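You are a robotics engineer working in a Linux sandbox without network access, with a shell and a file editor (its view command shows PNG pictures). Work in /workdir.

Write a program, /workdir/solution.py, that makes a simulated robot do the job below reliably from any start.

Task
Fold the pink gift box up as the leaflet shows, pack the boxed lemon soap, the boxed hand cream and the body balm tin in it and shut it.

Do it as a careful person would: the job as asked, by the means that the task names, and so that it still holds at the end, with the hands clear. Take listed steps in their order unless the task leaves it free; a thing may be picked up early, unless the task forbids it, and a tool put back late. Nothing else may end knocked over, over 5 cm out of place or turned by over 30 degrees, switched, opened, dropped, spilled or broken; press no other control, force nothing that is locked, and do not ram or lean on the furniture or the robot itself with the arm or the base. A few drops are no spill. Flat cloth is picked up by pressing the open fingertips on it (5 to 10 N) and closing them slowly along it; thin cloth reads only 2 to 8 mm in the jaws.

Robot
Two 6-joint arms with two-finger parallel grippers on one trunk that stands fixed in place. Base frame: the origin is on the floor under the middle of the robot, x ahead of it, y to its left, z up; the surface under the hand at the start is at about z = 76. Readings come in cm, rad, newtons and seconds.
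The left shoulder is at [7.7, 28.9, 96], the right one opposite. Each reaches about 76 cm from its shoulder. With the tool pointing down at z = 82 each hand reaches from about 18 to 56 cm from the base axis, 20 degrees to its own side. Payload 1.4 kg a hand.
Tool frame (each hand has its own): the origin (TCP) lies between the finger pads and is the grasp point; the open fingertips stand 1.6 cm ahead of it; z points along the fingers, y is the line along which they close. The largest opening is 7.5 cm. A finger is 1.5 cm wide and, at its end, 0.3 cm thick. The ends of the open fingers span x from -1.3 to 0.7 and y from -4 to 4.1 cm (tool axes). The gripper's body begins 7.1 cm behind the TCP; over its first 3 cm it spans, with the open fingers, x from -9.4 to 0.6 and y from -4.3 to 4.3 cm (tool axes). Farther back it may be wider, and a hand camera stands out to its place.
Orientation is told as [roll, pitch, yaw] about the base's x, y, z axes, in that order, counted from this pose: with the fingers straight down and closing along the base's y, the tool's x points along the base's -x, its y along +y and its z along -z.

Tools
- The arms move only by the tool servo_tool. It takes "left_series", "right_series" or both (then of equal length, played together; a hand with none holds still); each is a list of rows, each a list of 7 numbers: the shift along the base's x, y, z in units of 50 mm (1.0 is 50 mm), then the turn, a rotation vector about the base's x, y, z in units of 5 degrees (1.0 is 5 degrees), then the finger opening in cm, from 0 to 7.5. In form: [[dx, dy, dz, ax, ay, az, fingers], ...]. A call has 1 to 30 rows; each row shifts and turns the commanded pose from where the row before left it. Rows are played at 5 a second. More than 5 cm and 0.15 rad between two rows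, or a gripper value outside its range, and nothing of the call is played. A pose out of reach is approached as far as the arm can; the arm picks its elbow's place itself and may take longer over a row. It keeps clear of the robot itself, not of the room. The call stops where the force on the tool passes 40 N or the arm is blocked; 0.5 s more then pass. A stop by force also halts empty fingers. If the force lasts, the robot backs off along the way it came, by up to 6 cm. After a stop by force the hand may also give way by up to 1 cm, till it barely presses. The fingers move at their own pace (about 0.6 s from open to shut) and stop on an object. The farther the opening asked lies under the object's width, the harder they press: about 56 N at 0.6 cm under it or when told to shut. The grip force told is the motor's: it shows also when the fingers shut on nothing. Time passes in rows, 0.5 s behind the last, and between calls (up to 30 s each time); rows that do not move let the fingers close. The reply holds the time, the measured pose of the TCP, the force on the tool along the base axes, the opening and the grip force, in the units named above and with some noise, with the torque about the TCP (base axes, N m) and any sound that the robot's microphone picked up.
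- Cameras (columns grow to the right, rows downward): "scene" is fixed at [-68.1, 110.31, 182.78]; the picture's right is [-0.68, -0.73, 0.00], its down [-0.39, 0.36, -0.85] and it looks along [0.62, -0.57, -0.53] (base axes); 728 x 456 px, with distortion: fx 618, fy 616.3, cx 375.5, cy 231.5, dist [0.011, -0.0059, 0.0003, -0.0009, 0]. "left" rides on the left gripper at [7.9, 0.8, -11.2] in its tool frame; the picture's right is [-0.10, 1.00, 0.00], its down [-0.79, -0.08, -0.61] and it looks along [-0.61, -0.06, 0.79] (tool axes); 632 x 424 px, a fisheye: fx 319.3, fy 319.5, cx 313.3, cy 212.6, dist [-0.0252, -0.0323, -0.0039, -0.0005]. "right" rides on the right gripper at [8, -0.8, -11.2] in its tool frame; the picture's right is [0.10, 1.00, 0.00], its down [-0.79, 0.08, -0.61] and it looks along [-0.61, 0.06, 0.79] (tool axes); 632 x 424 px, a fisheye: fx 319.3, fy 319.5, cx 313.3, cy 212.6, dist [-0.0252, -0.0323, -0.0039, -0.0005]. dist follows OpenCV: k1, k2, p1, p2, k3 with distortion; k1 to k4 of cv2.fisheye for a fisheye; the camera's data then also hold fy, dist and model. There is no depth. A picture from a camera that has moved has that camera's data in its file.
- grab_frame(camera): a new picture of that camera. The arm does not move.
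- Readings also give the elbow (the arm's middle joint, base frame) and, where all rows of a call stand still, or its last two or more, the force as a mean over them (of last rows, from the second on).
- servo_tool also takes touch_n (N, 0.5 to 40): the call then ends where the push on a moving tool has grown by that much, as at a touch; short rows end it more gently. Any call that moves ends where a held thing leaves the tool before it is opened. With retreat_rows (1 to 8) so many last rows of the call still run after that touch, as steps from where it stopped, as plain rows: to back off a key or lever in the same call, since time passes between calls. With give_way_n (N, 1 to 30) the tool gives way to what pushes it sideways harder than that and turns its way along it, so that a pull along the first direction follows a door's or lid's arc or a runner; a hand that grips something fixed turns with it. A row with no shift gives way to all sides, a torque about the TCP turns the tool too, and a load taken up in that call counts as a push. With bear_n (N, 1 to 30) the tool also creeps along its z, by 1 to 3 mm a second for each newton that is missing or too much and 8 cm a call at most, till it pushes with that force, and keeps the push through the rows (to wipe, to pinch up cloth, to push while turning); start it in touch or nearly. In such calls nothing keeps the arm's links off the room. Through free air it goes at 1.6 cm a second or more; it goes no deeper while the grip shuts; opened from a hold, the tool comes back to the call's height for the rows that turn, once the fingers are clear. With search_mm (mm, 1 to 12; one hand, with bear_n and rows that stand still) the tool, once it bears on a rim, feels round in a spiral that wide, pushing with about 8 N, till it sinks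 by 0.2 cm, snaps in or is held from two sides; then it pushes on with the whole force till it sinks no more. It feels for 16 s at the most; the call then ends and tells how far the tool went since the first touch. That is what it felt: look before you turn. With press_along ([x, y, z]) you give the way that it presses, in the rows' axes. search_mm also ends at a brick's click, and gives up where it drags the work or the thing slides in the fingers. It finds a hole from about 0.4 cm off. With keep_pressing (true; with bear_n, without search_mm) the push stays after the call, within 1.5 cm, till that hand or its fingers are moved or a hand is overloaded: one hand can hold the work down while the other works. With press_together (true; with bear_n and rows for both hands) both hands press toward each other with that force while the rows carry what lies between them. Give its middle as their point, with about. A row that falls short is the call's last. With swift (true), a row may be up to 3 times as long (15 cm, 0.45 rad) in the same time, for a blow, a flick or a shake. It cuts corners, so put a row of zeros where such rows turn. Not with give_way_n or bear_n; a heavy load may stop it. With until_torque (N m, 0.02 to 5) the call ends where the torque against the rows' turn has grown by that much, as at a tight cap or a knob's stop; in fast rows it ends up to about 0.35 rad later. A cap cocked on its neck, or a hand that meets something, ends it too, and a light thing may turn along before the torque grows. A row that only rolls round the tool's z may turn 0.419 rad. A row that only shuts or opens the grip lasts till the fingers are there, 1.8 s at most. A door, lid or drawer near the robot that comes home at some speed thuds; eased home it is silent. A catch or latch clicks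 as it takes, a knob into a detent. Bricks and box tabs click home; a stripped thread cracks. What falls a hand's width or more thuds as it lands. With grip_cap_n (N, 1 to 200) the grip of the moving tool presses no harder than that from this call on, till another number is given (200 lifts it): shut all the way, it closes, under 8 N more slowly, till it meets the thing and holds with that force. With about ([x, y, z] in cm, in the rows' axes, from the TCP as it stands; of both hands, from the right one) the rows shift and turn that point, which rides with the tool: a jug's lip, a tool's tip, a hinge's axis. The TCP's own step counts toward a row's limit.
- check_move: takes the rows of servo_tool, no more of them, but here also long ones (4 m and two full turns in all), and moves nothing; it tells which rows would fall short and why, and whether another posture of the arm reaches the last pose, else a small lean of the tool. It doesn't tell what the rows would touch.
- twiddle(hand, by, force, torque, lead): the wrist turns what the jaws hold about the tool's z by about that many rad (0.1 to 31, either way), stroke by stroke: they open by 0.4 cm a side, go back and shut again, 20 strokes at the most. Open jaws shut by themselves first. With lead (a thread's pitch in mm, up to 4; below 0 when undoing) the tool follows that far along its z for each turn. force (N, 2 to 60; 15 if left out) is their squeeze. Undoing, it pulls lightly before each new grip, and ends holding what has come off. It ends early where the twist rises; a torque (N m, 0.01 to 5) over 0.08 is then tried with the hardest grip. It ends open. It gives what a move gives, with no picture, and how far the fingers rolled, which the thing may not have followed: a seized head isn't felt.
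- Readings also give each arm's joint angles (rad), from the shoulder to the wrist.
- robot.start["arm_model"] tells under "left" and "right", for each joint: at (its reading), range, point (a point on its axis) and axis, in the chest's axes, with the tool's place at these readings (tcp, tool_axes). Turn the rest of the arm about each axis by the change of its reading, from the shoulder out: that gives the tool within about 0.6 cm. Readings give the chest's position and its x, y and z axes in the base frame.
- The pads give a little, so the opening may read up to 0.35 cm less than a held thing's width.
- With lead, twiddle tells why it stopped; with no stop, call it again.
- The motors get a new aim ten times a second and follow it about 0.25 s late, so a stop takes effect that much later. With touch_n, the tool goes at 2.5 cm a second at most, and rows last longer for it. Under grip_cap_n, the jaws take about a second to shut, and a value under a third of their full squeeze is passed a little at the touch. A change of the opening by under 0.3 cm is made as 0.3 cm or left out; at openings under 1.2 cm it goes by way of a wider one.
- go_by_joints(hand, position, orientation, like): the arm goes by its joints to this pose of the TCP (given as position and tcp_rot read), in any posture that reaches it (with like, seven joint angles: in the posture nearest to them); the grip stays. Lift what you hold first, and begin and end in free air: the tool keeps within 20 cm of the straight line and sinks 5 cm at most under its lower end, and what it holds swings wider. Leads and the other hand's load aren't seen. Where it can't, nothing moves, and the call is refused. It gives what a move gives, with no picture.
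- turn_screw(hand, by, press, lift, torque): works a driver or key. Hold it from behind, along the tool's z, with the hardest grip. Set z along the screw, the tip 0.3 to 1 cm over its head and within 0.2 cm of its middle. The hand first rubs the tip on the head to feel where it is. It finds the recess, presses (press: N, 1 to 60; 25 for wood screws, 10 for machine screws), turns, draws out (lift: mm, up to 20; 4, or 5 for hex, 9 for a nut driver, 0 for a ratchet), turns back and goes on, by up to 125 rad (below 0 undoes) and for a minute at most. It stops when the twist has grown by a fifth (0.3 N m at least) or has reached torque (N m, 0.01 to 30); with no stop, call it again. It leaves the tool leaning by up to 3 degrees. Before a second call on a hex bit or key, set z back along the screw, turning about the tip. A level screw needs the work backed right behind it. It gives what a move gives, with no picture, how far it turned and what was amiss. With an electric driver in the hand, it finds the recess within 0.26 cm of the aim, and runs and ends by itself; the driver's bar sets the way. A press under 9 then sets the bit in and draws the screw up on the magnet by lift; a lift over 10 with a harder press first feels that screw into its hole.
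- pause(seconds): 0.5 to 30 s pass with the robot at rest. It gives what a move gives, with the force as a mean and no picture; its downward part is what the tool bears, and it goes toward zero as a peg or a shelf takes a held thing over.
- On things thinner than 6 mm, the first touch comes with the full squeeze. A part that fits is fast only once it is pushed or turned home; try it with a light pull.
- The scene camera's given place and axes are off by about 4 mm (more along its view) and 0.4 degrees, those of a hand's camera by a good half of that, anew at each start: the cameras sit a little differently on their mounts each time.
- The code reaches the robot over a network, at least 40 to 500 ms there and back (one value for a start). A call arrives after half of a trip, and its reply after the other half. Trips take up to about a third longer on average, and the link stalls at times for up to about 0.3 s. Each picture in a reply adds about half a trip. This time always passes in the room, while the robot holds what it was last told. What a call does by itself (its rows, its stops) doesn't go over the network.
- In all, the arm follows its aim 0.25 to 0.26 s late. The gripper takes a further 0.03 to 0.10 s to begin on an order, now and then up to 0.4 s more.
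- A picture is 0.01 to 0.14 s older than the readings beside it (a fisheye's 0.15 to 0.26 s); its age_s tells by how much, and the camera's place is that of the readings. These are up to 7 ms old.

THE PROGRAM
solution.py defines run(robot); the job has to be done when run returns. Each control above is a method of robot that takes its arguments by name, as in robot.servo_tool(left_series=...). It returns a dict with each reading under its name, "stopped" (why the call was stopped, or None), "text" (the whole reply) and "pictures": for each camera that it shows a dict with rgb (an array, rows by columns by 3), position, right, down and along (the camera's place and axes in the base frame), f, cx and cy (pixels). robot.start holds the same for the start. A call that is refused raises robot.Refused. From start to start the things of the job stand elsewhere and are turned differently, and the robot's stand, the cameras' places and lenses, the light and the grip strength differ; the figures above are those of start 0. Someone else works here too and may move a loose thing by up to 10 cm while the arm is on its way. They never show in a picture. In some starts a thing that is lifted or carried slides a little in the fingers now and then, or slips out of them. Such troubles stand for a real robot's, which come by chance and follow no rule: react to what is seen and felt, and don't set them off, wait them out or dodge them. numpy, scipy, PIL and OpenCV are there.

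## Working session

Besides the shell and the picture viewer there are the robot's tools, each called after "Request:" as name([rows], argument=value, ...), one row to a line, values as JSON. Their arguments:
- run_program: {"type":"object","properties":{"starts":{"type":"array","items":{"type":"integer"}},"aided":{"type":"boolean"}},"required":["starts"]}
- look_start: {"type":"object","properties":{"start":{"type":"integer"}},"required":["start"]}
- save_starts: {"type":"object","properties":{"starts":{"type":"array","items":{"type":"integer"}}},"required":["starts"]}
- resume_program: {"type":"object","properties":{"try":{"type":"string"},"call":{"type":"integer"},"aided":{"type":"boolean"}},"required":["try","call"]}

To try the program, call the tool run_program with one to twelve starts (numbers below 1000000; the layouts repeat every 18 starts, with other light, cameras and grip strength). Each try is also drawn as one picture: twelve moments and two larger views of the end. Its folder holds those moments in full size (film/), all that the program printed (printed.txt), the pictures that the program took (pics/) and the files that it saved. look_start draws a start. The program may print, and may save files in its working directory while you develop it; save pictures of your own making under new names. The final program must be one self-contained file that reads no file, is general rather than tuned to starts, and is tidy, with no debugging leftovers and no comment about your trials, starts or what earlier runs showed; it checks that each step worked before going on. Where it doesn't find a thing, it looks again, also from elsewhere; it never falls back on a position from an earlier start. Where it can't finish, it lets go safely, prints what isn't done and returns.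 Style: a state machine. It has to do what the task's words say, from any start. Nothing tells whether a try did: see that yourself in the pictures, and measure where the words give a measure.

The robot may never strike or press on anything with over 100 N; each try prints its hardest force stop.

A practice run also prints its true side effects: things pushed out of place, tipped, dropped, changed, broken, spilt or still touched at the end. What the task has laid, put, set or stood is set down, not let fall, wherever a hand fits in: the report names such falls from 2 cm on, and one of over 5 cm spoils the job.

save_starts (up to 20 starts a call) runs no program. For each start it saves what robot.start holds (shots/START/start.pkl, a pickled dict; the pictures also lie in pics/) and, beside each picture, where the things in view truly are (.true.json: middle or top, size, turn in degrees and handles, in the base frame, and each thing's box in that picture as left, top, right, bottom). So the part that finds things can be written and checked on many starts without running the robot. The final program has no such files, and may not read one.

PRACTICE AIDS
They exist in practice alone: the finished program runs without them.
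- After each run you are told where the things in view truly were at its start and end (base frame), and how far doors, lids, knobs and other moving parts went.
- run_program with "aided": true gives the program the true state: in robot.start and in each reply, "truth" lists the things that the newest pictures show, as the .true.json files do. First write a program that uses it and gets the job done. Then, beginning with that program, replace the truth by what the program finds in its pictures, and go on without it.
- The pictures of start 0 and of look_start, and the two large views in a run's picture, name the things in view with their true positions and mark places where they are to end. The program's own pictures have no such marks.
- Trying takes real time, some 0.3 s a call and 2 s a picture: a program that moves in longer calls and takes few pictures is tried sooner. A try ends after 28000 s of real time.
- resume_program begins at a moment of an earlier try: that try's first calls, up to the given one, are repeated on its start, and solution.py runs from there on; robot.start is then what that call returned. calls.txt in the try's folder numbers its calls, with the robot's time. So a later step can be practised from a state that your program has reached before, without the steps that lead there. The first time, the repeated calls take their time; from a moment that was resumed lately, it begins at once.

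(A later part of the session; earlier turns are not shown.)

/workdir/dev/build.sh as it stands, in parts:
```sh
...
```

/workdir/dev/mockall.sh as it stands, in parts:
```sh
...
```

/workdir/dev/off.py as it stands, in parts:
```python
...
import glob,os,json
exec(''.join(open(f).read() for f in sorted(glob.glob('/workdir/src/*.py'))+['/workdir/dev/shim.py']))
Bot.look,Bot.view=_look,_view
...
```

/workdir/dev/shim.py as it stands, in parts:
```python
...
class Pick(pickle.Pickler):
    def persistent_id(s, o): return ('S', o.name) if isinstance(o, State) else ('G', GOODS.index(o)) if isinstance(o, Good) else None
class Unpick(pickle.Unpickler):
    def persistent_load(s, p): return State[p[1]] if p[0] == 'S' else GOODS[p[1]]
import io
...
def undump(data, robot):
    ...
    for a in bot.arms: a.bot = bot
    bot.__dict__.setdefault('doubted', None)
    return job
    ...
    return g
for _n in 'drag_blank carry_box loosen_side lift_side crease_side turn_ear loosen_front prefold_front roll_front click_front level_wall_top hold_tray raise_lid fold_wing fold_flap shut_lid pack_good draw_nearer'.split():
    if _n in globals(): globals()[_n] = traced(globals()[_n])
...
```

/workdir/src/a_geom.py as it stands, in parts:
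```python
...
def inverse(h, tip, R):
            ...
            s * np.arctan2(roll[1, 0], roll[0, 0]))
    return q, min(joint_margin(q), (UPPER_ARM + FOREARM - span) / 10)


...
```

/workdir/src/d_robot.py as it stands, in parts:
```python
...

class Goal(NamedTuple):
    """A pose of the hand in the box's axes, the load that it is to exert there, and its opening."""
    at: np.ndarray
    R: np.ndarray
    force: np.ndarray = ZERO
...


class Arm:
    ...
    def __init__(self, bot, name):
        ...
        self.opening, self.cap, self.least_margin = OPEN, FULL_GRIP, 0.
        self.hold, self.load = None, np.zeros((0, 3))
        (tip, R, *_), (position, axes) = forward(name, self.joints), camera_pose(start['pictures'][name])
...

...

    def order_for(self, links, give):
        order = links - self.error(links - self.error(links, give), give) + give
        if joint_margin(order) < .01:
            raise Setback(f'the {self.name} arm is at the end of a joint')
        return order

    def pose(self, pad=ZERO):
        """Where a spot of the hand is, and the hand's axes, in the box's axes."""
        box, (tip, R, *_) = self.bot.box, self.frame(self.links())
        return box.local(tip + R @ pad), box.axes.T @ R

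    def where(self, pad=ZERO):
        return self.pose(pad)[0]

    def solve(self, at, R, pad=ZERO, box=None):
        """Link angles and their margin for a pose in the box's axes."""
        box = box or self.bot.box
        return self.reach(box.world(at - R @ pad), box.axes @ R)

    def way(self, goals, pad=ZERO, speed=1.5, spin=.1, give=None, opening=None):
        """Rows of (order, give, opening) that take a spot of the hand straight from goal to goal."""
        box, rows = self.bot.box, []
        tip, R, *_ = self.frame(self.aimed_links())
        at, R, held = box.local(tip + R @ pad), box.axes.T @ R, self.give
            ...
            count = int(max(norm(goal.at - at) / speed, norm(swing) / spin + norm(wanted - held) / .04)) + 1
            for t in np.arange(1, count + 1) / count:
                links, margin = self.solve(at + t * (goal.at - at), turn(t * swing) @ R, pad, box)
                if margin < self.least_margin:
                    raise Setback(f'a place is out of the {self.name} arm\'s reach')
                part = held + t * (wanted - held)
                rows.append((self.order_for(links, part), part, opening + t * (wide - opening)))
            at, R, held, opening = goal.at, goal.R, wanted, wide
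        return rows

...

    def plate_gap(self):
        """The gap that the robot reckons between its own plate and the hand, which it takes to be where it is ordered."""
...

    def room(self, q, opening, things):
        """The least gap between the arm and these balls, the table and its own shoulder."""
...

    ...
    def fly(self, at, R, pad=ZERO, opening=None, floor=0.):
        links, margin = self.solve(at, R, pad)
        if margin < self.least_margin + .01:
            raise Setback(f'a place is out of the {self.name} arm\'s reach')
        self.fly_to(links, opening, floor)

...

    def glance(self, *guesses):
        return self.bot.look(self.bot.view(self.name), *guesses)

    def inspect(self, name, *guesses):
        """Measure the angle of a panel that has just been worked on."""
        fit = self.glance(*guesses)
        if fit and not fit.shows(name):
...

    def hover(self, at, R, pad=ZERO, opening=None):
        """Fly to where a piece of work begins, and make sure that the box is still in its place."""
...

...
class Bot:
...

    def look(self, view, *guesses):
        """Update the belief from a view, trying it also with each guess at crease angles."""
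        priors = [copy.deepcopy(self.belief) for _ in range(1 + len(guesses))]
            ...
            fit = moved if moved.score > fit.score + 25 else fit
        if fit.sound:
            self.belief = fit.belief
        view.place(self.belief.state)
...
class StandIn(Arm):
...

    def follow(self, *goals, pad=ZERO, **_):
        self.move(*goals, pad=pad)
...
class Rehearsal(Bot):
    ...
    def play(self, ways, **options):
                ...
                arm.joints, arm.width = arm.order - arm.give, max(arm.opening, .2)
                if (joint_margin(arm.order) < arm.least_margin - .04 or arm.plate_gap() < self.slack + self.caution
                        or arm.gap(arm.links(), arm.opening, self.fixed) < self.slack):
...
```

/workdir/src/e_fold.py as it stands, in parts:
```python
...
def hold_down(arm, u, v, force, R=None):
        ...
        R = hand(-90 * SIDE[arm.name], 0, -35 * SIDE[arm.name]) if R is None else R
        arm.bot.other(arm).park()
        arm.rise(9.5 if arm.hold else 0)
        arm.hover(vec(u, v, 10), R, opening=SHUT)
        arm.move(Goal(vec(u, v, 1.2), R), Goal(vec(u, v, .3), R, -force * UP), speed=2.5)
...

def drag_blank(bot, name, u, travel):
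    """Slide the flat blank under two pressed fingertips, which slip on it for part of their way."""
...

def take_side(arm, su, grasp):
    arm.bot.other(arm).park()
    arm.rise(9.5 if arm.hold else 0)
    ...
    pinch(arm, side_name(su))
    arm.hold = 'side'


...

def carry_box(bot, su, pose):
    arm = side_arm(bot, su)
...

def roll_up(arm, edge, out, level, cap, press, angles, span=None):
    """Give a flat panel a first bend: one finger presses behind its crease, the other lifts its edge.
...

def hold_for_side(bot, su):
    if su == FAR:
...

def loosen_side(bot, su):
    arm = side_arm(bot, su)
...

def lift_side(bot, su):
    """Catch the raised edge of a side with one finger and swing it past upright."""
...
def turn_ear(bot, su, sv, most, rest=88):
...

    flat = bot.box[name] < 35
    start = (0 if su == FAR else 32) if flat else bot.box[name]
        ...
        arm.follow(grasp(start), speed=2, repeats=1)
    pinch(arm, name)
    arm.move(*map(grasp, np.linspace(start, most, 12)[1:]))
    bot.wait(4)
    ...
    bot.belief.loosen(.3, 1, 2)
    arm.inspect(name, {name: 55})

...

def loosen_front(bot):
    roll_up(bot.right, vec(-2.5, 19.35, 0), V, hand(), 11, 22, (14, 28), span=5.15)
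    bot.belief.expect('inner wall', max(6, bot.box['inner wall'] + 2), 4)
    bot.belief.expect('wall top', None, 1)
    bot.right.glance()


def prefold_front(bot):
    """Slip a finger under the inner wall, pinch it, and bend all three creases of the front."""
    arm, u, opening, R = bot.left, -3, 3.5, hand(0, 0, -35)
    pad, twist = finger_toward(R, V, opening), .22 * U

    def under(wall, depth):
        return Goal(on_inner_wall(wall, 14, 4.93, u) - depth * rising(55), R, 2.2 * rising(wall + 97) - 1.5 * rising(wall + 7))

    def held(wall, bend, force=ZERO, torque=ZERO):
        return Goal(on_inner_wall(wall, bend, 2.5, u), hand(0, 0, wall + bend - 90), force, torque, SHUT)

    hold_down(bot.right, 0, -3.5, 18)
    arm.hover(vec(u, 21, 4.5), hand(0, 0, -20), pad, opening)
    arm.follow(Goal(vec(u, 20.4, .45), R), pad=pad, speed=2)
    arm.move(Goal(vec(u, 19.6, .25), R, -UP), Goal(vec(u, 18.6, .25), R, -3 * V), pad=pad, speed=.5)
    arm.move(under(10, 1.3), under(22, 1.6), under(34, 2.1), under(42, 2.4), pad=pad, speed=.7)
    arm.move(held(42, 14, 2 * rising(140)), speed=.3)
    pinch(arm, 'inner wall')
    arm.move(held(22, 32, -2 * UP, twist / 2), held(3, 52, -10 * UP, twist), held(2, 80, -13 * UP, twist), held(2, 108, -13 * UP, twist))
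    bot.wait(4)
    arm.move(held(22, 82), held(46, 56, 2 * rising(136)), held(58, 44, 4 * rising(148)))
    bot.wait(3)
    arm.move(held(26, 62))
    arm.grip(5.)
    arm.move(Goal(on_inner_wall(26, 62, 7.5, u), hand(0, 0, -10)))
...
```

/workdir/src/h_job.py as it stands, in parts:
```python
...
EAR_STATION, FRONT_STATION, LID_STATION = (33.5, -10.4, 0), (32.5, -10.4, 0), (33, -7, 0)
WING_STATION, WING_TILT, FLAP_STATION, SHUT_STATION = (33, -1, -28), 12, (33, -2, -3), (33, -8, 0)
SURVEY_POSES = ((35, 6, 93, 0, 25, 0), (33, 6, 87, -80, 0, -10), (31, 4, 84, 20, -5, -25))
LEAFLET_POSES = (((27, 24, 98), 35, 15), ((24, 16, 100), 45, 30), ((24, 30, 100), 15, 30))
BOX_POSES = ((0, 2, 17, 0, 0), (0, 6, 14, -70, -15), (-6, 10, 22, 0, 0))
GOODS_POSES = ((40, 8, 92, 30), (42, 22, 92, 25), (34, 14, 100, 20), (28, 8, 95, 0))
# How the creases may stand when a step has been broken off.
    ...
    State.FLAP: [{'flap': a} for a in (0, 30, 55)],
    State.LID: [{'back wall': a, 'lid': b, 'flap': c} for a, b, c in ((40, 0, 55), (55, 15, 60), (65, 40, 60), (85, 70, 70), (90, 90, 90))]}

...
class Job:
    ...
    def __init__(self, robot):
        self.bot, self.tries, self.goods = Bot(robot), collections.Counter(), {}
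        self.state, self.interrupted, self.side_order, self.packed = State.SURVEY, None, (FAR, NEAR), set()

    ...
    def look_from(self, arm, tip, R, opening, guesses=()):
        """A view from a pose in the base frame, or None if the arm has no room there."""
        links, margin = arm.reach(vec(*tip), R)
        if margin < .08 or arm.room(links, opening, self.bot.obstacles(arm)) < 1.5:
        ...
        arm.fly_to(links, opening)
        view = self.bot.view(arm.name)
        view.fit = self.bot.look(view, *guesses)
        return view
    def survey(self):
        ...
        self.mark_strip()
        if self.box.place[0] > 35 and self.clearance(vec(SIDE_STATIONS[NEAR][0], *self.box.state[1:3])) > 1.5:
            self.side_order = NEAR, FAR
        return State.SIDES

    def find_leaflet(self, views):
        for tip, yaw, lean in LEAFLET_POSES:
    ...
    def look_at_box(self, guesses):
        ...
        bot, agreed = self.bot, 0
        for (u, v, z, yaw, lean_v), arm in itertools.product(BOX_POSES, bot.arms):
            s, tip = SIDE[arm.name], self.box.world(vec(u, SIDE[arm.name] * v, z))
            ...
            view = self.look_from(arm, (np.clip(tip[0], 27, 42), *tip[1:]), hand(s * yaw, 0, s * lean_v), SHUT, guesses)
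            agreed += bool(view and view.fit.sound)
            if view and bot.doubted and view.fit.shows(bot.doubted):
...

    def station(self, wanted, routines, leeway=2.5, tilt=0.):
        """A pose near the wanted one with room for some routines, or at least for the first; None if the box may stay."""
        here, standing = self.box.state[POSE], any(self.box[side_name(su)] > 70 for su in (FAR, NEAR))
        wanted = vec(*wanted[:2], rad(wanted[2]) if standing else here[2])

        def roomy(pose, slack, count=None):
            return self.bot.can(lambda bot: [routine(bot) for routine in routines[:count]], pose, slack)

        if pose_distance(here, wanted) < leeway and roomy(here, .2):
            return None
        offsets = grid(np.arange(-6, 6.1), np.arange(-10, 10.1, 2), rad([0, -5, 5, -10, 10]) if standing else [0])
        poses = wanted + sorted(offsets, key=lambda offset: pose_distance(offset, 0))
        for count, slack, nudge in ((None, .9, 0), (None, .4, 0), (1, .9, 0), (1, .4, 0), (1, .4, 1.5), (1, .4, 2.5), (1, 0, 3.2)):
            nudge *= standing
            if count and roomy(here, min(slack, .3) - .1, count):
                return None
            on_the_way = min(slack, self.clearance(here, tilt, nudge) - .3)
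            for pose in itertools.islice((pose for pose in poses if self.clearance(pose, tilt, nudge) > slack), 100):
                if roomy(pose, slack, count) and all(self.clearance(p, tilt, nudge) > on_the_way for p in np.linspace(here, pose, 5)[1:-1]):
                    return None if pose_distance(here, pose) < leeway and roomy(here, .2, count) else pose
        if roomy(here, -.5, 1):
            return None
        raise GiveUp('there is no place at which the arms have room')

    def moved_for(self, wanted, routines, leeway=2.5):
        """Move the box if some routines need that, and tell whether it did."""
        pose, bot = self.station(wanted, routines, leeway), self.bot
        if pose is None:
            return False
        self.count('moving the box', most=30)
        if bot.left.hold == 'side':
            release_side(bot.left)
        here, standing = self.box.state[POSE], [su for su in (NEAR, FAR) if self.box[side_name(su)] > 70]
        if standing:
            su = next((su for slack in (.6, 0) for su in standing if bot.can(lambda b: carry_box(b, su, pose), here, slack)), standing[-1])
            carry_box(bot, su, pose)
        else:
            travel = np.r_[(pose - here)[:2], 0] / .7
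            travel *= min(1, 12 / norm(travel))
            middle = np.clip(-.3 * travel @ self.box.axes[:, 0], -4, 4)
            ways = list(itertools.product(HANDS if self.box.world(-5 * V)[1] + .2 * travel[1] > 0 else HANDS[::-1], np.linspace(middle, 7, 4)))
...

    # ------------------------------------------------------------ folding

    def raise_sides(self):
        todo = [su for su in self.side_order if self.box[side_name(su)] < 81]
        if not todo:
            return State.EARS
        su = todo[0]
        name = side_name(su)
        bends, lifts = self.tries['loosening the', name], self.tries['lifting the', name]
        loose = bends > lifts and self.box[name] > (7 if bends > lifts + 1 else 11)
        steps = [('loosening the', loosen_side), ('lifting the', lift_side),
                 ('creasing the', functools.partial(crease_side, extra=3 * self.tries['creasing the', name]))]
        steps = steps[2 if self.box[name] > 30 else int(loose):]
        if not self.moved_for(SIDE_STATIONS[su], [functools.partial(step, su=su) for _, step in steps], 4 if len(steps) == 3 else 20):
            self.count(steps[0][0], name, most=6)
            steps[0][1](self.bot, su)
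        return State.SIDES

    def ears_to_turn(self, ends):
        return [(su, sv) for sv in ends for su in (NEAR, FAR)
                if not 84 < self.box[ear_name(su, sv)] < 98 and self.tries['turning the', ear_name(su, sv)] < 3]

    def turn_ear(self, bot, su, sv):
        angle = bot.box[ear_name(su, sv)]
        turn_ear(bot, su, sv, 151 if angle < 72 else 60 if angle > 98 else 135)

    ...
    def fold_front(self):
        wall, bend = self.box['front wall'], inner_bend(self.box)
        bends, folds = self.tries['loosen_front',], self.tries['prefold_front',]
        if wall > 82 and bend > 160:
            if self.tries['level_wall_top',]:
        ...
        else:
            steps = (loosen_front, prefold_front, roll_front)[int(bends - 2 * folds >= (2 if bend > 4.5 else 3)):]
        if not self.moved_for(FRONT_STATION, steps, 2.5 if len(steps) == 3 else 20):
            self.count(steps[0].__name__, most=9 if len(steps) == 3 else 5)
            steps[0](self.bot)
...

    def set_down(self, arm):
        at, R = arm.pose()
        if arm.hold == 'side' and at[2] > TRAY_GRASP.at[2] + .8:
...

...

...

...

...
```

View /tmp/a.png

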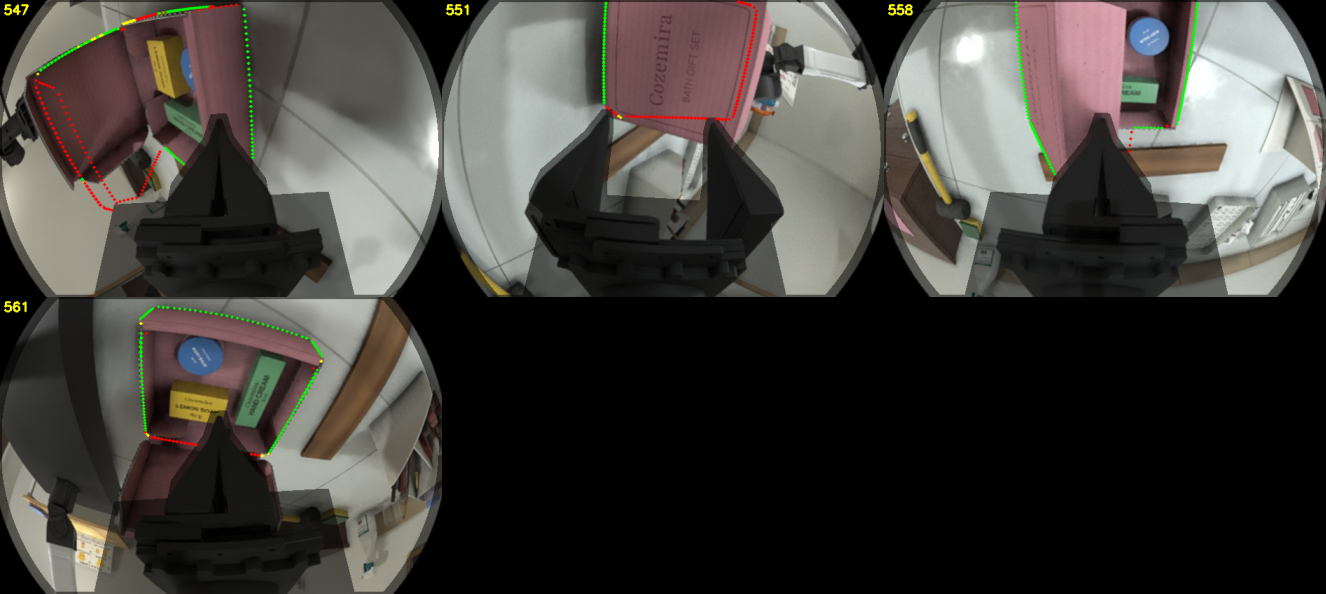

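```bash
cd /workdir; cp -r src dev/src_v2; cd dev; cat sub.py; cat > /tmp/ed.py <<'E'
exec(open('/workdir/dev/sub.py').read())
A,D,F,L,G,H='a_geom.py','d_robot.py','e_fold.py','f_lid.py','g_pack.py','h_job.py'
sub(A,"""    return q, min(joint_margin(q), (UPPER_ARM + FOREARM - span) / 10)
""","""    return q, min(joint_margin(q), (UPPER_ARM + FOREARM - span) / 10, (norm(palm[:2]) - 8) / 15)


def nearest(h, tip, R, start):
    \"\"\"The joint angles that come nearest to a pose that is out of reach; its place counts more than its turn.\"\"\"
    def misfit(q):
        at, axes, *_ = forward(h, q)
        return np.r_[at - tip, 4 * rotvec(axes @ R.T)]

    low, high = np.maximum(LIMITS[:, 0] + .04, [-9, -9, FOREARM_KINK + .1, -9, -9, -9]), LIMITS[:, 1] - .04
    fit = least_squares(misfit, np.clip(start, low, high), bounds=(low, high), max_nfev=15)
    return fit.x, norm(fit.fun)
""")
between(D,"    def order_for(self, links, give):","    def pose(self","""    def order_for(self, links, give):
        order = links - self.error(links - self.error(links, give), give) + give
        return np.clip(order, LIMITS[:, 0] + .02, LIMITS[:, 1] - .02)

    def order_toward(self, tip, R, give, opening, before):
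        \"\"\"The order for a pose, or for the nearest one that the arm reaches and that keeps it off its own plate.\"\"\"
        for _ in range(3):
            links, margin = self.reach(tip, R)
            if margin < .03:
                links, misfit = nearest(self.name, tip - self.errors[SHIFT], R, before)
                if misfit > 2.5:
                    raise Setback(f'a place is out of the {self.name} arm\\'s reach')
            order = self.order_for(links, give)
            lacking = self.bot.caution - .2 - self.plate_gap(order, opening)
            if lacking <= 0:
                break
            tip = tip + (lacking + .1) * U
        return order

""")
between(D,"            for t in np.arange(1, count + 1) / count:","            at, R, held, opening = goal.at","""            for t in np.arange(1, count + 1) / count:
                axes, part, gape = turn(t * swing) @ R, held + t * (wanted - held), opening + t * (wide - opening)
                order = self.order_toward(box.world(at + t * (goal.at - at) - axes @ pad), box.axes @ axes, part, gape, order)
                rows.append((order, part, gape))
""")
sub(D,"        box, rows = self.bot.box, []\n","        box, rows, order = self.bot.box, [], self.order\n")
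between(D,"    def plate_gap(self):","    def room(","""    def plate_gap(self, order, opening):
        \"\"\"The gap that the robot reckons between its own plate and the hand, which it takes to be where it is ordered.\"\"\"
        tip, R, *_ = forward(self.name, order)
        return hand_distance((PLATE_RIM[norm(PLATE_RIM - tip, axis=1) < 22] - tip) @ R, opening).min(initial=9)

""")
sub(D,"arm.plate_gap() < self.slack + self.caution","arm.plate_gap(arm.order, arm.opening) < self.slack + self.caution")
sub(D,"""                if (joint_margin(arm.order) < arm.least_margin - .04 or arm.plate_gap(arm.order, arm.opening) < self.slack + self.caution
                        or arm.gap(""","""                if (joint_margin(arm.order) < arm.least_margin - .035
                        or arm.plate_gap(arm.order, arm.opening) < self.slack + self.caution
                        or arm.gap(""")
sub(D,"""    def follow(self, *goals, pad=ZERO, **_):""","""    def order_toward(self, tip, R, give, opening, before):
        links, margin = self.reach(tip, R)
        if margin < self.least_margin:
            raise Setback(f'a place is out of the {self.name} arm\\'s reach')
        return self.order_for(links, give)

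    def follow(self, *goals, pad=ZERO, **_):""")
sub(D,"""    def glance(self, *guesses):
        return None
""","""    def glance(self, *guesses):
        return None

    def inspect(self, name, *guesses, **_):
        pass
""")
sub(D,"""        links, margin = self.solve(at, R, pad)
        if margin < self.least_margin + .01:
            raise Setback(f'a place is out of the {self.name} arm\\'s reach')
        self.fly_to(links, opening, floor)""","""        opening, box = self.opening if opening is None else opening, self.bot.box
        order = self.order_toward(box.world(at - R @ pad), box.axes @ R, NO_GIVE, opening, self.solve(at, R, pad)[0])
        self.fly_to(order + self.error(order, NO_GIVE), opening, floor)""")
between(D,"    def inspect(self, name, *guesses):","    def hover(","""    def flies_to_look(self, tip, R, opening):
        \"\"\"Fly to a pose in the base frame if there is room for that, and tell whether there was.\"\"\"
        links, margin = self.reach(vec(*tip), R)
        if margin < .08 or self.room(links, opening, self.bot.obstacles(self)) < 1.5:
            return False
        self.fly_to(links, opening)
        return True

    def overview(self, u, v, z, yaw, lean):
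        s = SIDE[self.name]
        x, y, z = self.bot.box.world(vec(u, s * v, z))
        return (np.clip(x, 27, 42), y, z), hand(s * yaw, 0, s * lean)

    def inspect(self, name, *guesses, from_here=True):
        \"\"\"Measure the angle of a panel that has just been worked on, if need be from other places.\"\"\"
        bot, free = self.bot, self.bot.other(self) if self.hold else self
        if from_here and bot.look(bot.view(self.name), *guesses, about=name).shows(name):
            return
        for pose in OVERVIEWS:
            if free.flies_to_look(*free.overview(*pose), SHUT) and bot.look(bot.view(free.name), *guesses, about=name).shows(name):
                return
        bot.doubted = name
        raise Setback(f'the {name} is not seen')

""")
sub(D,"""    def look(self, view, *guesses):
        \"\"\"Update the belief from a view, trying it also with each guess at crease angles.\"\"\"""","""    def look(self, view, *guesses, about=None):
        \"\"\"Update the belief from a view, trying it also with each guess at crease angles; about one panel, only if that shows.\"\"\"""")
sub(D,"        if fit.sound:\n            self.belief","        if fit.shows(about) if about else fit.sound:\n            self.belief")
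sub(D,"\n\n\nclass Goal(","\nOVERVIEWS = ((0, 2, 17, 0, 0), (0, 6, 14, -70, -15), (-6, 10, 22, 0, 0))\n\n\nclass Goal(")
sub(D,"self.hold, self.load = None, np.zeros((0, 3))","self.hold, self.grasp, self.load = None, None, np.zeros((0, 3))")
sub(H,"BOX_POSES = ((0, 2, 17, 0, 0), (0, 6, 14, -70, -15), (-6, 10, 22, 0, 0))\n","")
between(H,"        links, margin = arm.reach(vec(*tip), R)","        view = self.bot.view(arm.name)\n        view.fit","""        if not arm.flies_to_look(tip, R, opening):
            return None
""")
between(H,"        for (u, v, z, yaw, lean_v), arm in itertools.product(BOX_POSES","            agreed +=","""        for pose, arm in itertools.product(OVERVIEWS, bot.arms):
            bot.other(arm).park()
            view = self.look_from(arm, *arm.overview(*pose), SHUT, guesses)
""")
between(H,"    def set_down(self, arm):","    def recover(","""    def set_down(self, arm):
        at, R = arm.pose()
        if arm.hold == 'side' and at[2] > arm.grasp.at[2] + .8:
            self.bot.belief.expect('base', 0, .2)
            arm.move(arm.grasp)
        elif len(arm.load) and arm.width > 2:
            arm.move(Goal(vec(*at[:2], 1), R), speed=1)
        elif arm.give.any():
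            arm.move(Goal(at, R))

    def open_fingers(self, arm):
        arm.load = arm.load[:0]
        if arm.width > .1 and arm.where()[2] < 25 or arm.cap < FULL_GRIP:
            arm.grip(min(OPEN, arm.width + 2))

    def draw_back(self, arm):
        \"\"\"Draw the fingers back along themselves, or else straight up, until they are above the box and clear of it.\"\"\"
        arm.hold = None
        for _ in range(4):
            at, R = arm.pose()
            if at[2] > 8 and arm.room(arm.links(), arm.opening, self.bot.obstacles(arm)) > 1.5:
                return
            back, fixtures = at - 3 * R[:, 2] + UP, self.bot.fixtures()
            free = arm.gap(arm.solve(back, R)[0], arm.opening, fixtures) > 1
            arm.move(Goal(back if free else at + 3 * UP, R))

""")
sub(H,"(33, -1, -28), 12,","(34, -2, -36), 16,")
sub(H,"((40, 0, 55), (55, 15, 60), (65, 40, 60), (85, 70, 70), (90, 90, 90))","((40, 0, 55), (50, 25, 60), (52, 54, 70), (85, 70, 70), (90, 90, 90))")
# holding
between(F,"        arm.bot.other(arm).park()\n        arm.rise(9.5 if arm.hold else 0)\n        arm.hover(vec(u, v, 10)","def drag_blank","""        if arm.bot.other(arm).hold != 'side':
            arm.bot.other(arm).park()
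        arm.rise(9.5 if arm.hold else 0)
        arm.hover(vec(u, v, 10), R, opening=SHUT)
        arm.move(Goal(vec(u, v, 2.5), R), speed=2.5)
        arm.move(Goal(vec(u, v, .5), R), Goal(vec(u, v, .3), R, -force * UP), speed=.6)
        arm.hold = u, v


""")
sub(F,"    arm.hold = 'side'\n","    arm.hold, arm.grasp = 'side', grasp\n")
between(F,"def roll_up(","def hold_for_side","""def loosen_far_side(bot):
    \"\"\"Give the flat side a first bend: one finger presses behind its crease, the other lifts its edge.\"\"\"
    arm, name, spot = bot.right, side_name(FAR), vec(SIDE_CREASE + SIDE_HEIGHT - 7.07, -3.5, 0)

    def heel(opening):
        return finger_toward(hand(90), -U, opening + .54)

    bot.left.park()
    arm.hover(spot + 6 * UP, hand(90, -2), heel(OPEN), OPEN)
    arm.follow(Goal(spot + 1.2 * UP, hand(90, -2)), pad=heel(OPEN), speed=2)
    arm.move(Goal(spot + .27 * UP, hand(90, -2), -6 * UP, .15 * V), pad=heel(OPEN), speed=.4)
    spot = arm.where(heel(OPEN))
    arm.move(Goal(spot, hand(90, -2), -22 * UP, .35 * V), pad=heel(OPEN))
    arm.grip(SHUT, 14, rows=6)
    for angle in (8, 14, 20):
        if arm.width > 5.5:
            pad = heel(arm.width)
            arm.move(Goal(vec(*arm.where(pad)[:2], spot[2]), hand(90, angle), -22 * UP, -.3 * V), pad=pad, spin=.03)
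    bot.wait(3)
    arm.move(Goal(spot + .3 * UP, arm.pose()[1]), Goal(spot + 6 * UP, hand(90, 12)), pad=heel(OPEN), opening=OPEN, speed=2, cap=FULL_GRIP)
    bot.belief.loosen(.4, 1.5)
    bot.belief.expect(name, max(8, bot.box[name] + 3), 5)
    arm.glance()


def loosen_near_side(bot, most=45):
    \"\"\"Pin the near side to the table and swing the base up from it by the far side, like the cover of a book.\"\"\"
    left, right = bot.arms
    crease, grasp = vec(-SIDE_CREASE, 0, HALF_CARD), Goal(vec(SIDE_CREASE, -4, 3.4), hand(90))

    def swung(angle, force=0.):
        R = ry(-rad(angle))
        return Goal(crease + R @ (grasp.at - crease), R @ grasp.R, force * R[:, 2])

    take_side(right, FAR, grasp)
    hold_down(left, -10.6, 1, 18, hand(-90, 0, -30))
    right.move(*(swung(angle, 2) for angle in np.linspace(0, most, 5)[1:]))
    bot.wait(4)
    right.move(swung(.7 * most), swung(.4 * most))
    left.rise(9.5)
    right.move(swung(.2 * most), grasp)
    bot.belief.expect(side_name(NEAR), .4 * most, 7)
    for name in ('back wall', 'lid', wing_name(NEAR)):
        bot.belief.expect(name, None, 3)
    release_side(right)
    left.inspect(side_name(NEAR), {side_name(NEAR): 3})


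""")
between(F,"def loosen_side(bot, su):","def lift_side","")
between(F,"def loosen_front(bot):","def prefold_front","""def loosen_front(bot):
    \"\"\"Lift the box by its far side, put a finger under the front's edge, and press the box down again over it.\"\"\"
    left, right = bot.arms
    grasp, u, R = Goal(vec(SIDE_CREASE, -1, 3.4), hand(90)), 3, hand(0, 0, -32)
    pad = finger_toward(R, V, OPEN)

    def under(wall, depth, force=0.):
        return Goal(on_inner_wall(wall, 10, 4.93, u) - depth * rising(58), R, force * rising(wall + 95))

    take_side(right, FAR, grasp)
    left.hover(vec(u, 21, 4.5), hand(0, 0, -20), pad, OPEN)
    left.follow(Goal(vec(u, 21, .6), R), pad=pad, speed=2, repeats=1)
    right.follow(Goal(grasp.at + 2.2 * UP, rx(rad(3)) @ grasp.R), speed=1, repeats=1)
    left.follow(Goal(vec(u, 17.8, .5), R), pad=pad, speed=1, repeats=1)
    bot.play({right: right.way([grasp._replace(force=-14 * UP)], speed=.5), left: left.way([under(14, 2.6, 2)], pad, speed=.5)})
    left.move(under(24, 2.6, 2.5), under(36, 2.8, 2.5), pad=pad, speed=.7)
    bot.wait(3)
    left.move(under(20, 2.6), Goal(vec(u, 21.5, 2.5), R), Goal(vec(u, 21.5, 7), hand(0, 0, -15)), pad=pad)
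    expect_front(bot.belief, 12, 2, 5)
    release_side(right)
    left.inspect('inner wall')


""")
between(H,"    def raise_sides(self):","    def ears_to_turn","""    def raise_sides(self):
        todo = [su for su in (FAR, NEAR) if self.box[side_name(su)] < 81]
        if not todo:
            return State.EARS
        su = todo[0]
        name = side_name(su)
        bends, lifts = self.tries['loosening the', name], self.tries['lifting the', name]
        loose = bends > lifts and self.box[name] > (7 if bends > lifts + 1 else 11)
        steps = [('loosening the', loosen_far_side if su == FAR else loosen_near_side),
                 ('lifting the', functools.partial(lift_side, su=su)),
                 ('creasing the', functools.partial(crease_side, su=su, extra=3 * self.tries['creasing the', name]))]
        steps = steps[2 if self.box[name] > 30 else int(loose):]
        if not self.moved_for(SIDE_STATIONS[su], [step for _, step in steps], 4 if len(steps) == 3 else 20):
            self.count(steps[0][0], name, most=6)
            steps[0][1](self.bot)
        return State.SIDES

""")
between(H,"        if self.box.place[0] > 35 and self.clearance","        return State.SIDES\n\n    def find_leaflet","")
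sub(H,"self.state, self.interrupted, self.side_order, self.packed = State.SURVEY, None, (FAR, NEAR), set()","self.state, self.interrupted, self.packed = State.SURVEY, None, set()")
E
python3 /tmp/ed.py; sed -i "s/loosen_side lift_side/loosen_far_side loosen_near_side lift_side/; s/bot.__dict__.setdefault('doubted', None)/[a.__dict__.setdefault('grasp', TRAY_GRASP) for a in bot.arms]/" shim.py
cat > /tmp/v.py <<'E'
exec(open('/workdir/dev/why.py').read())
j=load('/workdir/runs/066_start20/m102.pkl'); b=j.bot; b.things={k:v for k,v in b.things.items() if k=='leaflet'}
def minx(f,y,yaw,ns=0):
    b.belief.state[crease_index('near side')]=rad(ns)
    ok=[x for x in np.arange(30,42,.5) if why(b,f,vec(x,y,rad(yaw)),.4)=='ok']
    return f'{ok[0]}-{ok[-1]}' if ok else why(b,f,vec(37,y,rad(yaw)),.4)
for y,yaw in ((-8,0),(-2,0),(-8,-8),(-8,8)):
    print(y,yaw,[minx(lambda b:loosen_near_side(b,m),y,yaw) for m in (45,60,75)],'lift',minx(lambda b:lift_side(b,NEAR),y,yaw,18),'crease',[minx(lambda b:crease_side(b,NEAR),y,yaw,a) for a in (32,55)])
j=load('/workdir/runs/066_start27/m368.pkl'); b=j.bot
print(b.box.state[:3],[why(b,loosen_front,vec(x,y,0)) for x,y in ((32.5,-10.4),(32.5,-13),(34,-10.4))])
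E
python3 /tmp/v.py
```

```text
def sub(f,a,b,n=1):
    f='/workdir/src/'+f if '/' not in f else f
    s=open(f).read(); assert s.count(a)==n,(f,a,s.count(a)); open(f,'w').write(s.replace(a,b))
def between(f,a,b,new):
    f='/workdir/src/'+f if '/' not in f else f
    s=open(f).read(); i=s.index(a); j=s.index(b,i) if b else len(s); open(f,'w').write(s[:i]+new+s[j:])
-8 0 ['35.5-41.0', '35.5-41.0', '35.5-41.0'] lift 36.0-41.5 crease ['37.0-41.5', '35.5-41.5']
-2 0 ['35.5-37.5', '35.5-37.5', '35.5-37.5'] lift 36.0-41.5 crease ['37.0-41.5', '35.5-41.5']
-8 -8 ['35.0-41.5', '35.0-41.5', '35.0-41.5'] lift 35.5-41.5 crease ['34.5-41.5', '34.0-41.5']
-8 8 ['36.0-40.5', '36.0-40.5', '36.0-40.5'] lift 37.0-41.5 crease ['38.5-41.5', '36.5-41.5']
[32.98 -9.92 -0.  ] ['ok', 'ok', 'ok']
```

```bash
cd /workdir/dev; cat > /tmp/ed.py <<'E'
exec(open('/workdir/dev/sub.py').read())
A,D,F,L,G,H='a_geom.py','d_robot.py','e_fold.py','f_lid.py','g_pack.py','h_job.py'
between(F,"def carry_box(bot, su, pose):","    take_side(arm, su, grasp)\n    shift_box","""def carry_box(bot, name, su, pose):
    arm = bot.arm(name)
    grasp = Goal(vec(SIDE_CREASE * su, 2 * SIDE[name], 3.4), hand(-90 * SIDE[name]))
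""")
between(F,"    flat = bot.box[name] < 35","    pinch(arm, name)\n    arm.move(*map(grasp","""    flat, outward = bot.box[name] < 35, min(0, bot.box[name] + 8)
    start = (0 if su == FAR else 32) if flat else bot.box[name]
    around = grasp(outward, 4 + .027 * outward).at + .5 * su * U if flat else grasp(start).at
    arm.hover(around + 6 * UP, grasp(start).R, opening=OPEN if flat else 4.)
    if flat:
        arm.follow(Goal(around, grasp(start).R), speed=2, tolerance=.4, repeats=2)
        arm.move(grasp(start), speed=.8, opening=SHUT)
    else:
        start = bot.box[name]
        arm.follow(grasp(start), speed=2, repeats=1)
""")
sub(F,"arm.inspect(name, {name: 55})","arm.inspect(name, {name: 55}, from_here=False)")
sub(L,"arm.inspect(name, {name: 55})","arm.inspect(name, {name: 55}, from_here=False)")
between(F,"def prefold_front(bot):","    pinch(arm, 'inner wall')","""def prefold_front(bot):
    \"\"\"Pinch the inner wall, lifting it first if it lies low, and bend all three creases of the front.\"\"\"
    arm, u, opening, R = bot.left, -3, 5.5, hand(0, 0, -35)
    pad, twist = finger_toward(R, V, opening), .22 * U
    wall, bend = bot.box['front wall'], inner_bend(bot.box)

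    def under(wall, depth):
        return Goal(on_inner_wall(wall, 14, 4.93, u) - depth * rising(55), R, 2.2 * rising(wall + 97) - 1.5 * rising(wall + 7))

    def held(wall, bend, force=ZERO, torque=ZERO):
        return Goal(on_inner_wall(wall, bend, 2.5, u), hand(0, 0, wall + bend - 90), force, torque, SHUT)

    hold_down(bot.right, 0, -3.5, 18)
    if wall + bend < 45:
        arm.hover(vec(u, 21, 5), hand(0, 0, -20), pad, opening)
        arm.follow(Goal(vec(u, 20.6, .5), R), pad=pad, speed=2, repeats=2)
        arm.follow(Goal(vec(u, 18.2, .5), R), pad=pad, repeats=0)
        arm.move(under(10, 1.5), under(22, 1.7), under(34, 2.1), under(42, 2.4), pad=pad, speed=.7)
        arm.move(held(42, 14, 2 * rising(140)), speed=.3)
    else:
        R = hand(0, 0, max(-35, wall + bend - 90))
        arm.hover(held(wall, bend).at - 5.5 * R[:, 2], R, opening=opening)
        arm.follow(Goal(held(wall, bend).at, R), speed=1.5, repeats=2)
""")
between(H,"        bends, folds = self.tries['loosen_front',]","        if wall > 82","")
sub(H,"steps = (loosen_front, prefold_front, roll_front)[int(bends - 2 * folds >= (2 if bend > 4.5 else 3)):]","steps = (loosen_front, prefold_front, roll_front)[int(on_inner_wall(wall, bend, INNER_WALL, 0)[2] > 1.3):]")
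sub(H,"most=9 if len(steps) == 3 else 5)","most=5)")
sub(H,"turn_ear(bot, su, sv, 151 if angle < 72 else 60 if angle > 98 else 135)","turn_ear(bot, su, sv, 151 if angle < 60 else 60 if angle > 98 else 160)")
sub(H,"if not 84 < self.box[ear_name(su, sv)] < 98","if not 83 < self.box[ear_name(su, sv)] < 98")
between(H,"    def station(self","    # ------------------------------------------------------------ folding",'''    def station(self, wanted, routines, leeway=2.5, tilt=0.):
        """A pose near the wanted one with room for some routines, or at least for the first; None if the box may stay."""
        here, standing = self.box.state[POSE], self.standing_sides()
        wanted, enough = vec(*wanted[:2], rad(wanted[2]) if standing else here[2]), .2 - .3 * self.moves

        def roomy(pose, slack, count=None):
            return self.bot.can(lambda bot: [routine(bot) for routine in routines[:count]], pose, slack)

        if self.moves > 4 or pose_distance(here, wanted) < leeway + self.moves and roomy(here, enough):
            return None
        offsets = grid(np.arange(-6, 6.1), np.arange(-10, 10.1, 2), rad([0, -5, 5, -10, 10]) if standing else [0])
        poses = wanted + sorted(offsets, key=lambda offset: pose_distance(offset, 0))
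        for count, slack, nudge in ((None, .9, 0), (None, .4, 0), (1, .9, 0), (1, .4, 0), (1, .4, 1.5), (1, .4, 2.5), (1, 0, 3.2)):
            nudge *= bool(standing)
            if count and roomy(here, min(slack - .1, enough), count):
                return None
            on_the_way = min(slack, self.clearance(here, tilt, nudge) - .3)
            for pose in itertools.islice((pose for pose in poses if self.clearance(pose, tilt, nudge) > slack), 100):
                if roomy(pose, slack, count) and all(self.clearance(p, tilt, nudge) > on_the_way for p in np.linspace(here, pose, 5)[1:-1]):
                    off = pose_distance(here, pose)
                    return None if off < .7 or off < leeway + self.moves and roomy(here, enough, count) else pose
        if roomy(here, -.5, 1):
            return None
        raise GiveUp('there is no place at which the arms have room')

    def standing_sides(self):
        return [su for su in (NEAR, FAR) if self.box[side_name(su)] > 70]

    def moved_for(self, wanted, routines, leeway=2.5):
        """Move the box if some routines need that, and tell whether it did."""
        pose, bot = self.station(wanted, routines, leeway), self.bot
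        self.moves = 0 if pose is None else self.moves + 1
        if pose is None:
            return False
        self.count('moving the box', most=30)
        if bot.left.hold == 'side':
            release_side(bot.left)
        here, standing = self.box.state[POSE], self.standing_sides()
        if standing:
            holds = [(side_arm(bot, su).name, su) for su in standing] + [(side_arm(bot, -su).name, su) for su in standing]
            move, ways = carry_box, [(*hold, here + part * (pose - here)) for part in (1, .5, .25) for hold in holds]
        else:
            travel = np.r_[(pose - here)[:2], 0] / .7
            travel *= min(1, 12 / norm(travel))
            middle = np.clip(-.3 * travel @ self.box.axes[:, 0], -4, 4)
            hands = HANDS if self.box.world(-5 * V)[1] + .2 * travel[1] > 0 else HANDS[::-1]
            move, ways = drag_blank, list(itertools.product(hands, np.linspace(middle, 7, 4), [travel]))
        possible = (way for slack in (.6, 0, -.8) for way in ways if bot.can(lambda b: move(b, *way), here, slack))
        move(bot, *next(possible, ways[0]))
        return True

''')
sub(H,"self.state, self.interrupted, self.packed = State.SURVEY, None, set()","self.state, self.interrupted, self.packed, self.moves = State.SURVEY, None, set(), 0")
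E
python3 /tmp/ed.py; sed -i "s/^    \[a.__dict__.setdefault('grasp'/    job.__dict__.setdefault('moves', 0); [a.__dict__.setdefault('grasp'/" shim.py
cat > e39.py <<'E'
def main(job):
    global WATCH
    bot = job.bot; s = job.state; n = bot.robot.n
    if s is State.SIDES:
        WATCH = ['near side', 'far side', 'back wall', 'near wing']
        while job.box['near side'] < 7 and job.tries['loosening the', 'near side'] < 1: job.raise_sides()
        Bot.play = _play
        while job.raise_sides() is s: pass
    elif s is State.FRONT_WALL and n == 336:
        WATCH = [*FRONT_PANELS, 'far front ear', 'near front ear']; roll_front(bot)
    elif s is State.FRONT_WALL:
        WATCH = [*FRONT_PANELS, 'far side']; loosen_front(bot); Bot.play = _play
        while job.fold_front() is s: pass
    elif s is State.LID:
        WATCH = ['back wall', 'lid', 'flap']; shut_lid(bot)
    else:
        Bot.play = _play
        while (job.turn_ears if s is State.EARS else job.turn_wings)() is s: pass
E
ls ../runs/066_start19/m3[4-6]* ../runs/066_start27/m3[4-7]* ../runs/066_start20/m1[01]*; ./build.sh; timeout 500 ./mockall.sh 1 5 12 | cut -c1-150
```

```text
../runs/066_start19/m342.pkl
../runs/066_start19/m358.pkl
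../runs/066_start19/m368.pkl
../runs/066_start20/m102.pkl
../runs/066_start20/m116.pkl
../runs/066_start27/m345.pkl
../runs/066_start27/m355.pkl
../runs/066_start27/m368.pkl
built
5 PicklingError("Can't pickle <class '<run_path>.Goal'>: import of module '<run_path>' failed") dump:2350 > dumps:2345 
1 PicklingError("Can't pickle <class '<run_path>.Goal'>: import of module '<run_path>' failed") dump:2350 > dumps:2345 
12 PicklingError("Can't pickle <class '<run_path>.Goal'>: import of module '<run_path>' failed") dump:2350 > dumps:2345 
```

```bash
cd /workdir/dev; python3 - <<'E'
exec(open('sub.py').read())
S='/workdir/dev/shim.py'
sub(S,"if isinstance(o, Good) else None","if isinstance(o, Good) else ('P', tuple(o)) if isinstance(o, Goal) else None")
sub(S,"if p[0] == 'S' else GOODS[p[1]]","if p[0] == 'S' else Goal(*p[1]) if p[0] == 'P' else GOODS[p[1]]")
E
./build.sh; timeout 500 ./mockall.sh 1 5 12 | cut -c1-150; ./build.sh 066_start20:102 066_start27:368 066_start29:336 066_start21:513 066_start19:358 066_start30:473 verb.py e39.py
```

```text
built
5 ok END DONE calls 445 sim 831 real 12
1 ok END DONE calls 451 sim 831 real 17
12 ok END DONE calls 458 sim 857 real 16
built
```

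Request:
resume_program(try="066_start20", call=102, aided=true)

```text
start 20: the program ran to its end; ended at 234 s after 25 calls; force stops 0; side effects: gb box right side is still touched; gb box left side is still touched; picture: runs/070_start20/film.png
truly, at the start (base frame, cm): pink gift box middle [34.8, 12.8, 76.1], turned -177.0 degrees; boxed lemon soap middle [56.8, -17.3, 78.3], turned 91.0 degrees; pink gift box inside top [34.8, 12.6, 76.3], turned -177.0 degrees; boxed hand cream middle [57.0, -3.3, 78.3], turned 91.0 degrees; body balm tin middle [57.2, 9.2, 78.2], turned 89.0 degrees; pink gift box front wall middle [34.3, 24.0, 76.1], turned to -0.0 degrees (shut 90.0, open 0.0); pink gift box wall top middle [34.2, 26.9, 76.1], turned to -0.0 degrees (shut 90.0, open 0.0); pink gift box lid middle [35.9, -9.1, 76.1], turned to 0.0 degrees (shut 90.0, open 0.0); pink gift box right lid wing middle [25.2, -10.0, 76.1], turned to 0.0 degrees (shut 90.0, open 0.0); pink gift box inner wall middle [34.0, 29.7, 76.1], turned to -0.0 degrees (shut 90.0, open 0.0); pink gift box lid flap middle [36.3, -19.4, 76.1], turned to 0.0 degrees (shut 90.0, open 0.0); pink gift box right front ear middle [22.6, 23.5, 76.1], turned to -0.0 degrees (shut 90.0, open 0.0); pink gift box back wall middle [35.4, 1.6, 76.1], turned to -0.0 degrees (shut 90.0, open 0.0); pink gift box left front ear middle [46.0, 24.6, 76.1], turned to -0.0 degrees (shut 90.0, open 0.0); pink gift box right side middle [23.1, 12.2, 76.1], turned to 0.0 degrees (shut 90.0, open 0.0); pink gift box right back ear middle [23.7, 1.1, 76.1], turned to 0.0 degrees (shut 90.0, open 0.0)
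truly, at the end (base frame, cm): pink gift box middle [37.2, -8.6, 81.4], turned 176.0 degrees; boxed lemon soap middle [56.8, -17.3, 78.3], turned 91.0 degrees; pink gift box inside top [37.1, -8.7, 81.5], turned 176.0 degrees; boxed hand cream middle [57.0, -3.3, 78.3], turned 91.0 degrees; body balm tin middle [57.2, 9.2, 78.2], turned 89.0 degrees; pink gift box right side middle [27.1, -7.9, 76.1], turned to 34.6 degrees (shut 90.0, open 0.0); pink gift box left side middle [43.2, -9.0, 88.7], turned to 91.2 degrees (shut 90.0, open 0.0); pink gift box left back ear middle [42.8, -20.1, 88.9], turned to -8.4 degrees (shut 90.0, open 0.0); pink gift box right front ear middle [27.9, 3.3, 76.2], turned to 0.2 degrees (shut 90.0, open 0.0); pink gift box back wall middle [36.2, -19.7, 81.8], turned to 10.6 degrees (shut 90.0, open 0.0); pink gift box right back ear middle [26.4, -19.1, 76.2], turned to 0.3 degrees (shut 90.0, open 0.0); pink gift box front wall middle [37.8, 2.6, 81.5], turned to 2.9 degrees (shut 90.0, open 0.0); pink gift box left front ear middle [44.2, 2.2, 88.9], turned to -8.4 degrees (shut 90.0, open 0.0); pink gift box wall top middle [37.9, 5.5, 81.6], turned to -0.0 degrees (shut 90.0, open 0.0); pink gift box left lid wing middle [42.7, -30.9, 90.1], turned to 0.1 degrees (shut 90.0, open 0.0); pink gift box inner wall middle [38.0, 8.3, 81.7], turned to 0.0 degrees (shut 90.0, open 0.0)
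truly, parts that move: pink gift box front wall turns from 90 (shut) to 0 (open) degrees: -0 at the start, -0 to 2.9 on the way, 2.9 at the end; pink gift box wall top turns from 90 (shut) to 0 (open) degrees: -0 at the start, -0.1 to -0 on the way, -0 at the end; pink gift box lid turns from 90 (shut) to 0 (open) degrees: 0 at the start, -0.3 to 0 on the way, 0 at the end; pink gift box right lid wing turns from 90 (shut) to 0 (open) degrees: 0 at the start, 0 to 0 on the way, 0 at the end; pink gift box inner wall turns from 90 (shut) to 0 (open) degrees: -0 at the start, -0 to -0 on the way, 0 at the end; pink gift box lid flap turns from 90 (shut) to 0 (open) degrees: 0 at the start, 0 to 0 on the way, 0 at the end; pink gift box right front ear turns from 90 (shut) to 0 (open) degrees: -0 at the start, -0 to 0.2 on the way, 0.2 at the end; pink gift box back wall turns from 90 (shut) to 0 (open) degrees: -0 at the start, -0 to 10.6 on the way, 10.6 at the end
^^^^^^^^^^^^^^^^^^^^^^^^^^^^^^
  File "solution.py", line 2422, in play
    try: _play(self, ways, **o)
         ~~~~~^^^^^^^^^^^^^^^^^
  File "solution.py", line 1084, in play
    raise Setback(reply['stopped'] or 'an arm fell short of its place')
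<run_path>.Setback: an arm fell short of its place
```

Request:
resume_program(try="066_start27", call=368, aided=true)

```text
start 27: the program ran to its end; ended at 908 s after 122 calls; force stops 0; side effects: gb box front is still touched; gb box roll is still touched; gb box inner is still touched; picture: runs/071_start27/film.png
truly, at the start (base frame, cm): pink gift box middle [26.3, 5.5, 76.1], turned -175.0 degrees; boxed lemon soap middle [49.7, -7.5, 78.3], turned 83.0 degrees; pink gift box inside top [26.3, 5.3, 76.3], turned -175.0 degrees; boxed hand cream middle [52.0, 6.3, 78.3], turned 83.0 degrees; body balm tin middle [54.0, 18.7, 78.2], turned 81.0 degrees; pink gift box left front ear middle [37.0, 17.7, 76.1], turned to -0.0 degrees (shut 90.0, open 0.0); pink gift box wall top middle [25.1, 19.5, 76.1], turned to -0.0 degrees (shut 90.0, open 0.0); pink gift box front wall middle [25.3, 16.7, 76.1], turned to -0.0 degrees (shut 90.0, open 0.0); pink gift box inner wall middle [24.9, 22.4, 76.1], turned to -0.0 degrees (shut 90.0, open 0.0); pink gift box back wall middle [27.2, -5.7, 76.1], turned to -0.0 degrees (shut 90.0, open 0.0); pink gift box lid middle [28.1, -16.4, 76.1], turned to 0.0 degrees (shut 90.0, open 0.0); pink gift box left side middle [38.0, 6.5, 76.1], turned to 0.0 degrees (shut 90.0, open 0.0); pink gift box right back ear middle [15.6, -6.6, 76.1], turned to 0.0 degrees (shut 90.0, open 0.0); pink gift box left back ear middle [38.9, -4.7, 76.1], turned to 0.0 degrees (shut 90.0, open 0.0); pink gift box right lid wing middle [17.5, -17.6, 76.1], turned to 0.0 degrees (shut 90.0, open 0.0); pink gift box left lid wing middle [38.8, -15.8, 76.1], turned to 0.0 degrees (shut 90.0, open 0.0)
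truly, at the end (base frame, cm): pink gift box middle [32.7, -7.9, 76.1], turned -176.0 degrees; boxed lemon soap middle [51.7, -7.4, 78.3], turned 90.0 degrees; pink gift box inside top [32.8, -8.1, 76.3], turned -176.0 degrees; boxed hand cream middle [52.9, 6.4, 78.3], turned 86.0 degrees; pink gift box wall top middle [32.2, 0.6, 81.6], turned to 29.2 degrees (shut 90.0, open 0.0); pink gift box inner wall middle [32.3, -0.9, 79.8], turned to 117.6 degrees (shut 90.0, open 0.0); pink gift box front wall middle [32.2, 0.8, 78.7], turned to 89.4 degrees (shut 90.0, open 0.0); pink gift box right front ear middle [25.8, 0.0, 78.9], turned to 89.5 degrees (shut 90.0, open 0.0); pink gift box back wall middle [33.5, -19.1, 76.2], turned to 0.0 degrees (shut 90.0, open 0.0); pink gift box left back ear middle [39.7, -16.0, 78.9], turned to 86.7 degrees (shut 90.0, open 0.0); pink gift box right back ear middle [26.8, -16.8, 78.9], turned to 86.1 degrees (shut 90.0, open 0.0); pink gift box left front ear middle [38.6, 0.8, 78.9], turned to 89.5 degrees (shut 90.0, open 0.0); pink gift box left side middle [42.0, -7.3, 78.7], turned to 86.2 degrees (shut 90.0, open 0.0); pink gift box right side middle [23.4, -8.5, 78.7], turned to 86.2 degrees (shut 90.0, open 0.0); pink gift box lid middle [34.1, -29.8, 76.2], turned to -0.0 degrees (shut 90.0, open 0.0); pink gift box left lid wing middle [44.8, -29.5, 76.2], turned to 0.3 degrees (shut 90.0, open 0.0)
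truly, parts that move: pink gift box left front ear turns from 90 (shut) to 0 (open) degrees: -0 at the start, -0 to 113.9 on the way, 89.5 at the end; pink gift box wall top turns from 90 (shut) to 0 (open) degrees: -0 at the start, -0 to 68.8 on the way, 29.2 at the end; pink gift box front wall turns from 90 (shut) to 0 (open) degrees: -0 at the start, -0.2 to 92.4 on the way, 89.4 at the end; pink gift box inner wall turns from 90 (shut) to 0 (open) degrees: -0 at the start, -0 to 125.8 on the way, 117.6 at the end; pink gift box back wall turns from 90 (shut) to 0 (open) degrees: -0 at the start, -0.1 to 0.9 on the way, 0 at the end; pink gift box lid turns from 90 (shut) to 0 (open) degrees: 0 at the start, -0.2 to 0 on the way, -0 at the end; pink gift box left side turns from 90 (shut) to 0 (open) degrees: 0 at the start, 0 to 89.7 on the way, 86.2 at the end; pink gift box right back ear turns from 90 (shut) to 0 (open) degrees: 0 at the start, 0 to 86.3 on the way, 86.1 at the end

    ~~~~~~~~~~~~~^^^^^^^^^^^^^^^^^^^^^^^^^^^^^^^^^^^^^^^^^^^^^^^^^^^^^^
  File "solution.py", line 1084, in play
    raise Setback(reply['stopped'] or 'an arm fell short of its place')
<run_path>.Setback: stopped in row 2 (left hand): the arm was blocked; the commanded pose is now the measured one
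```

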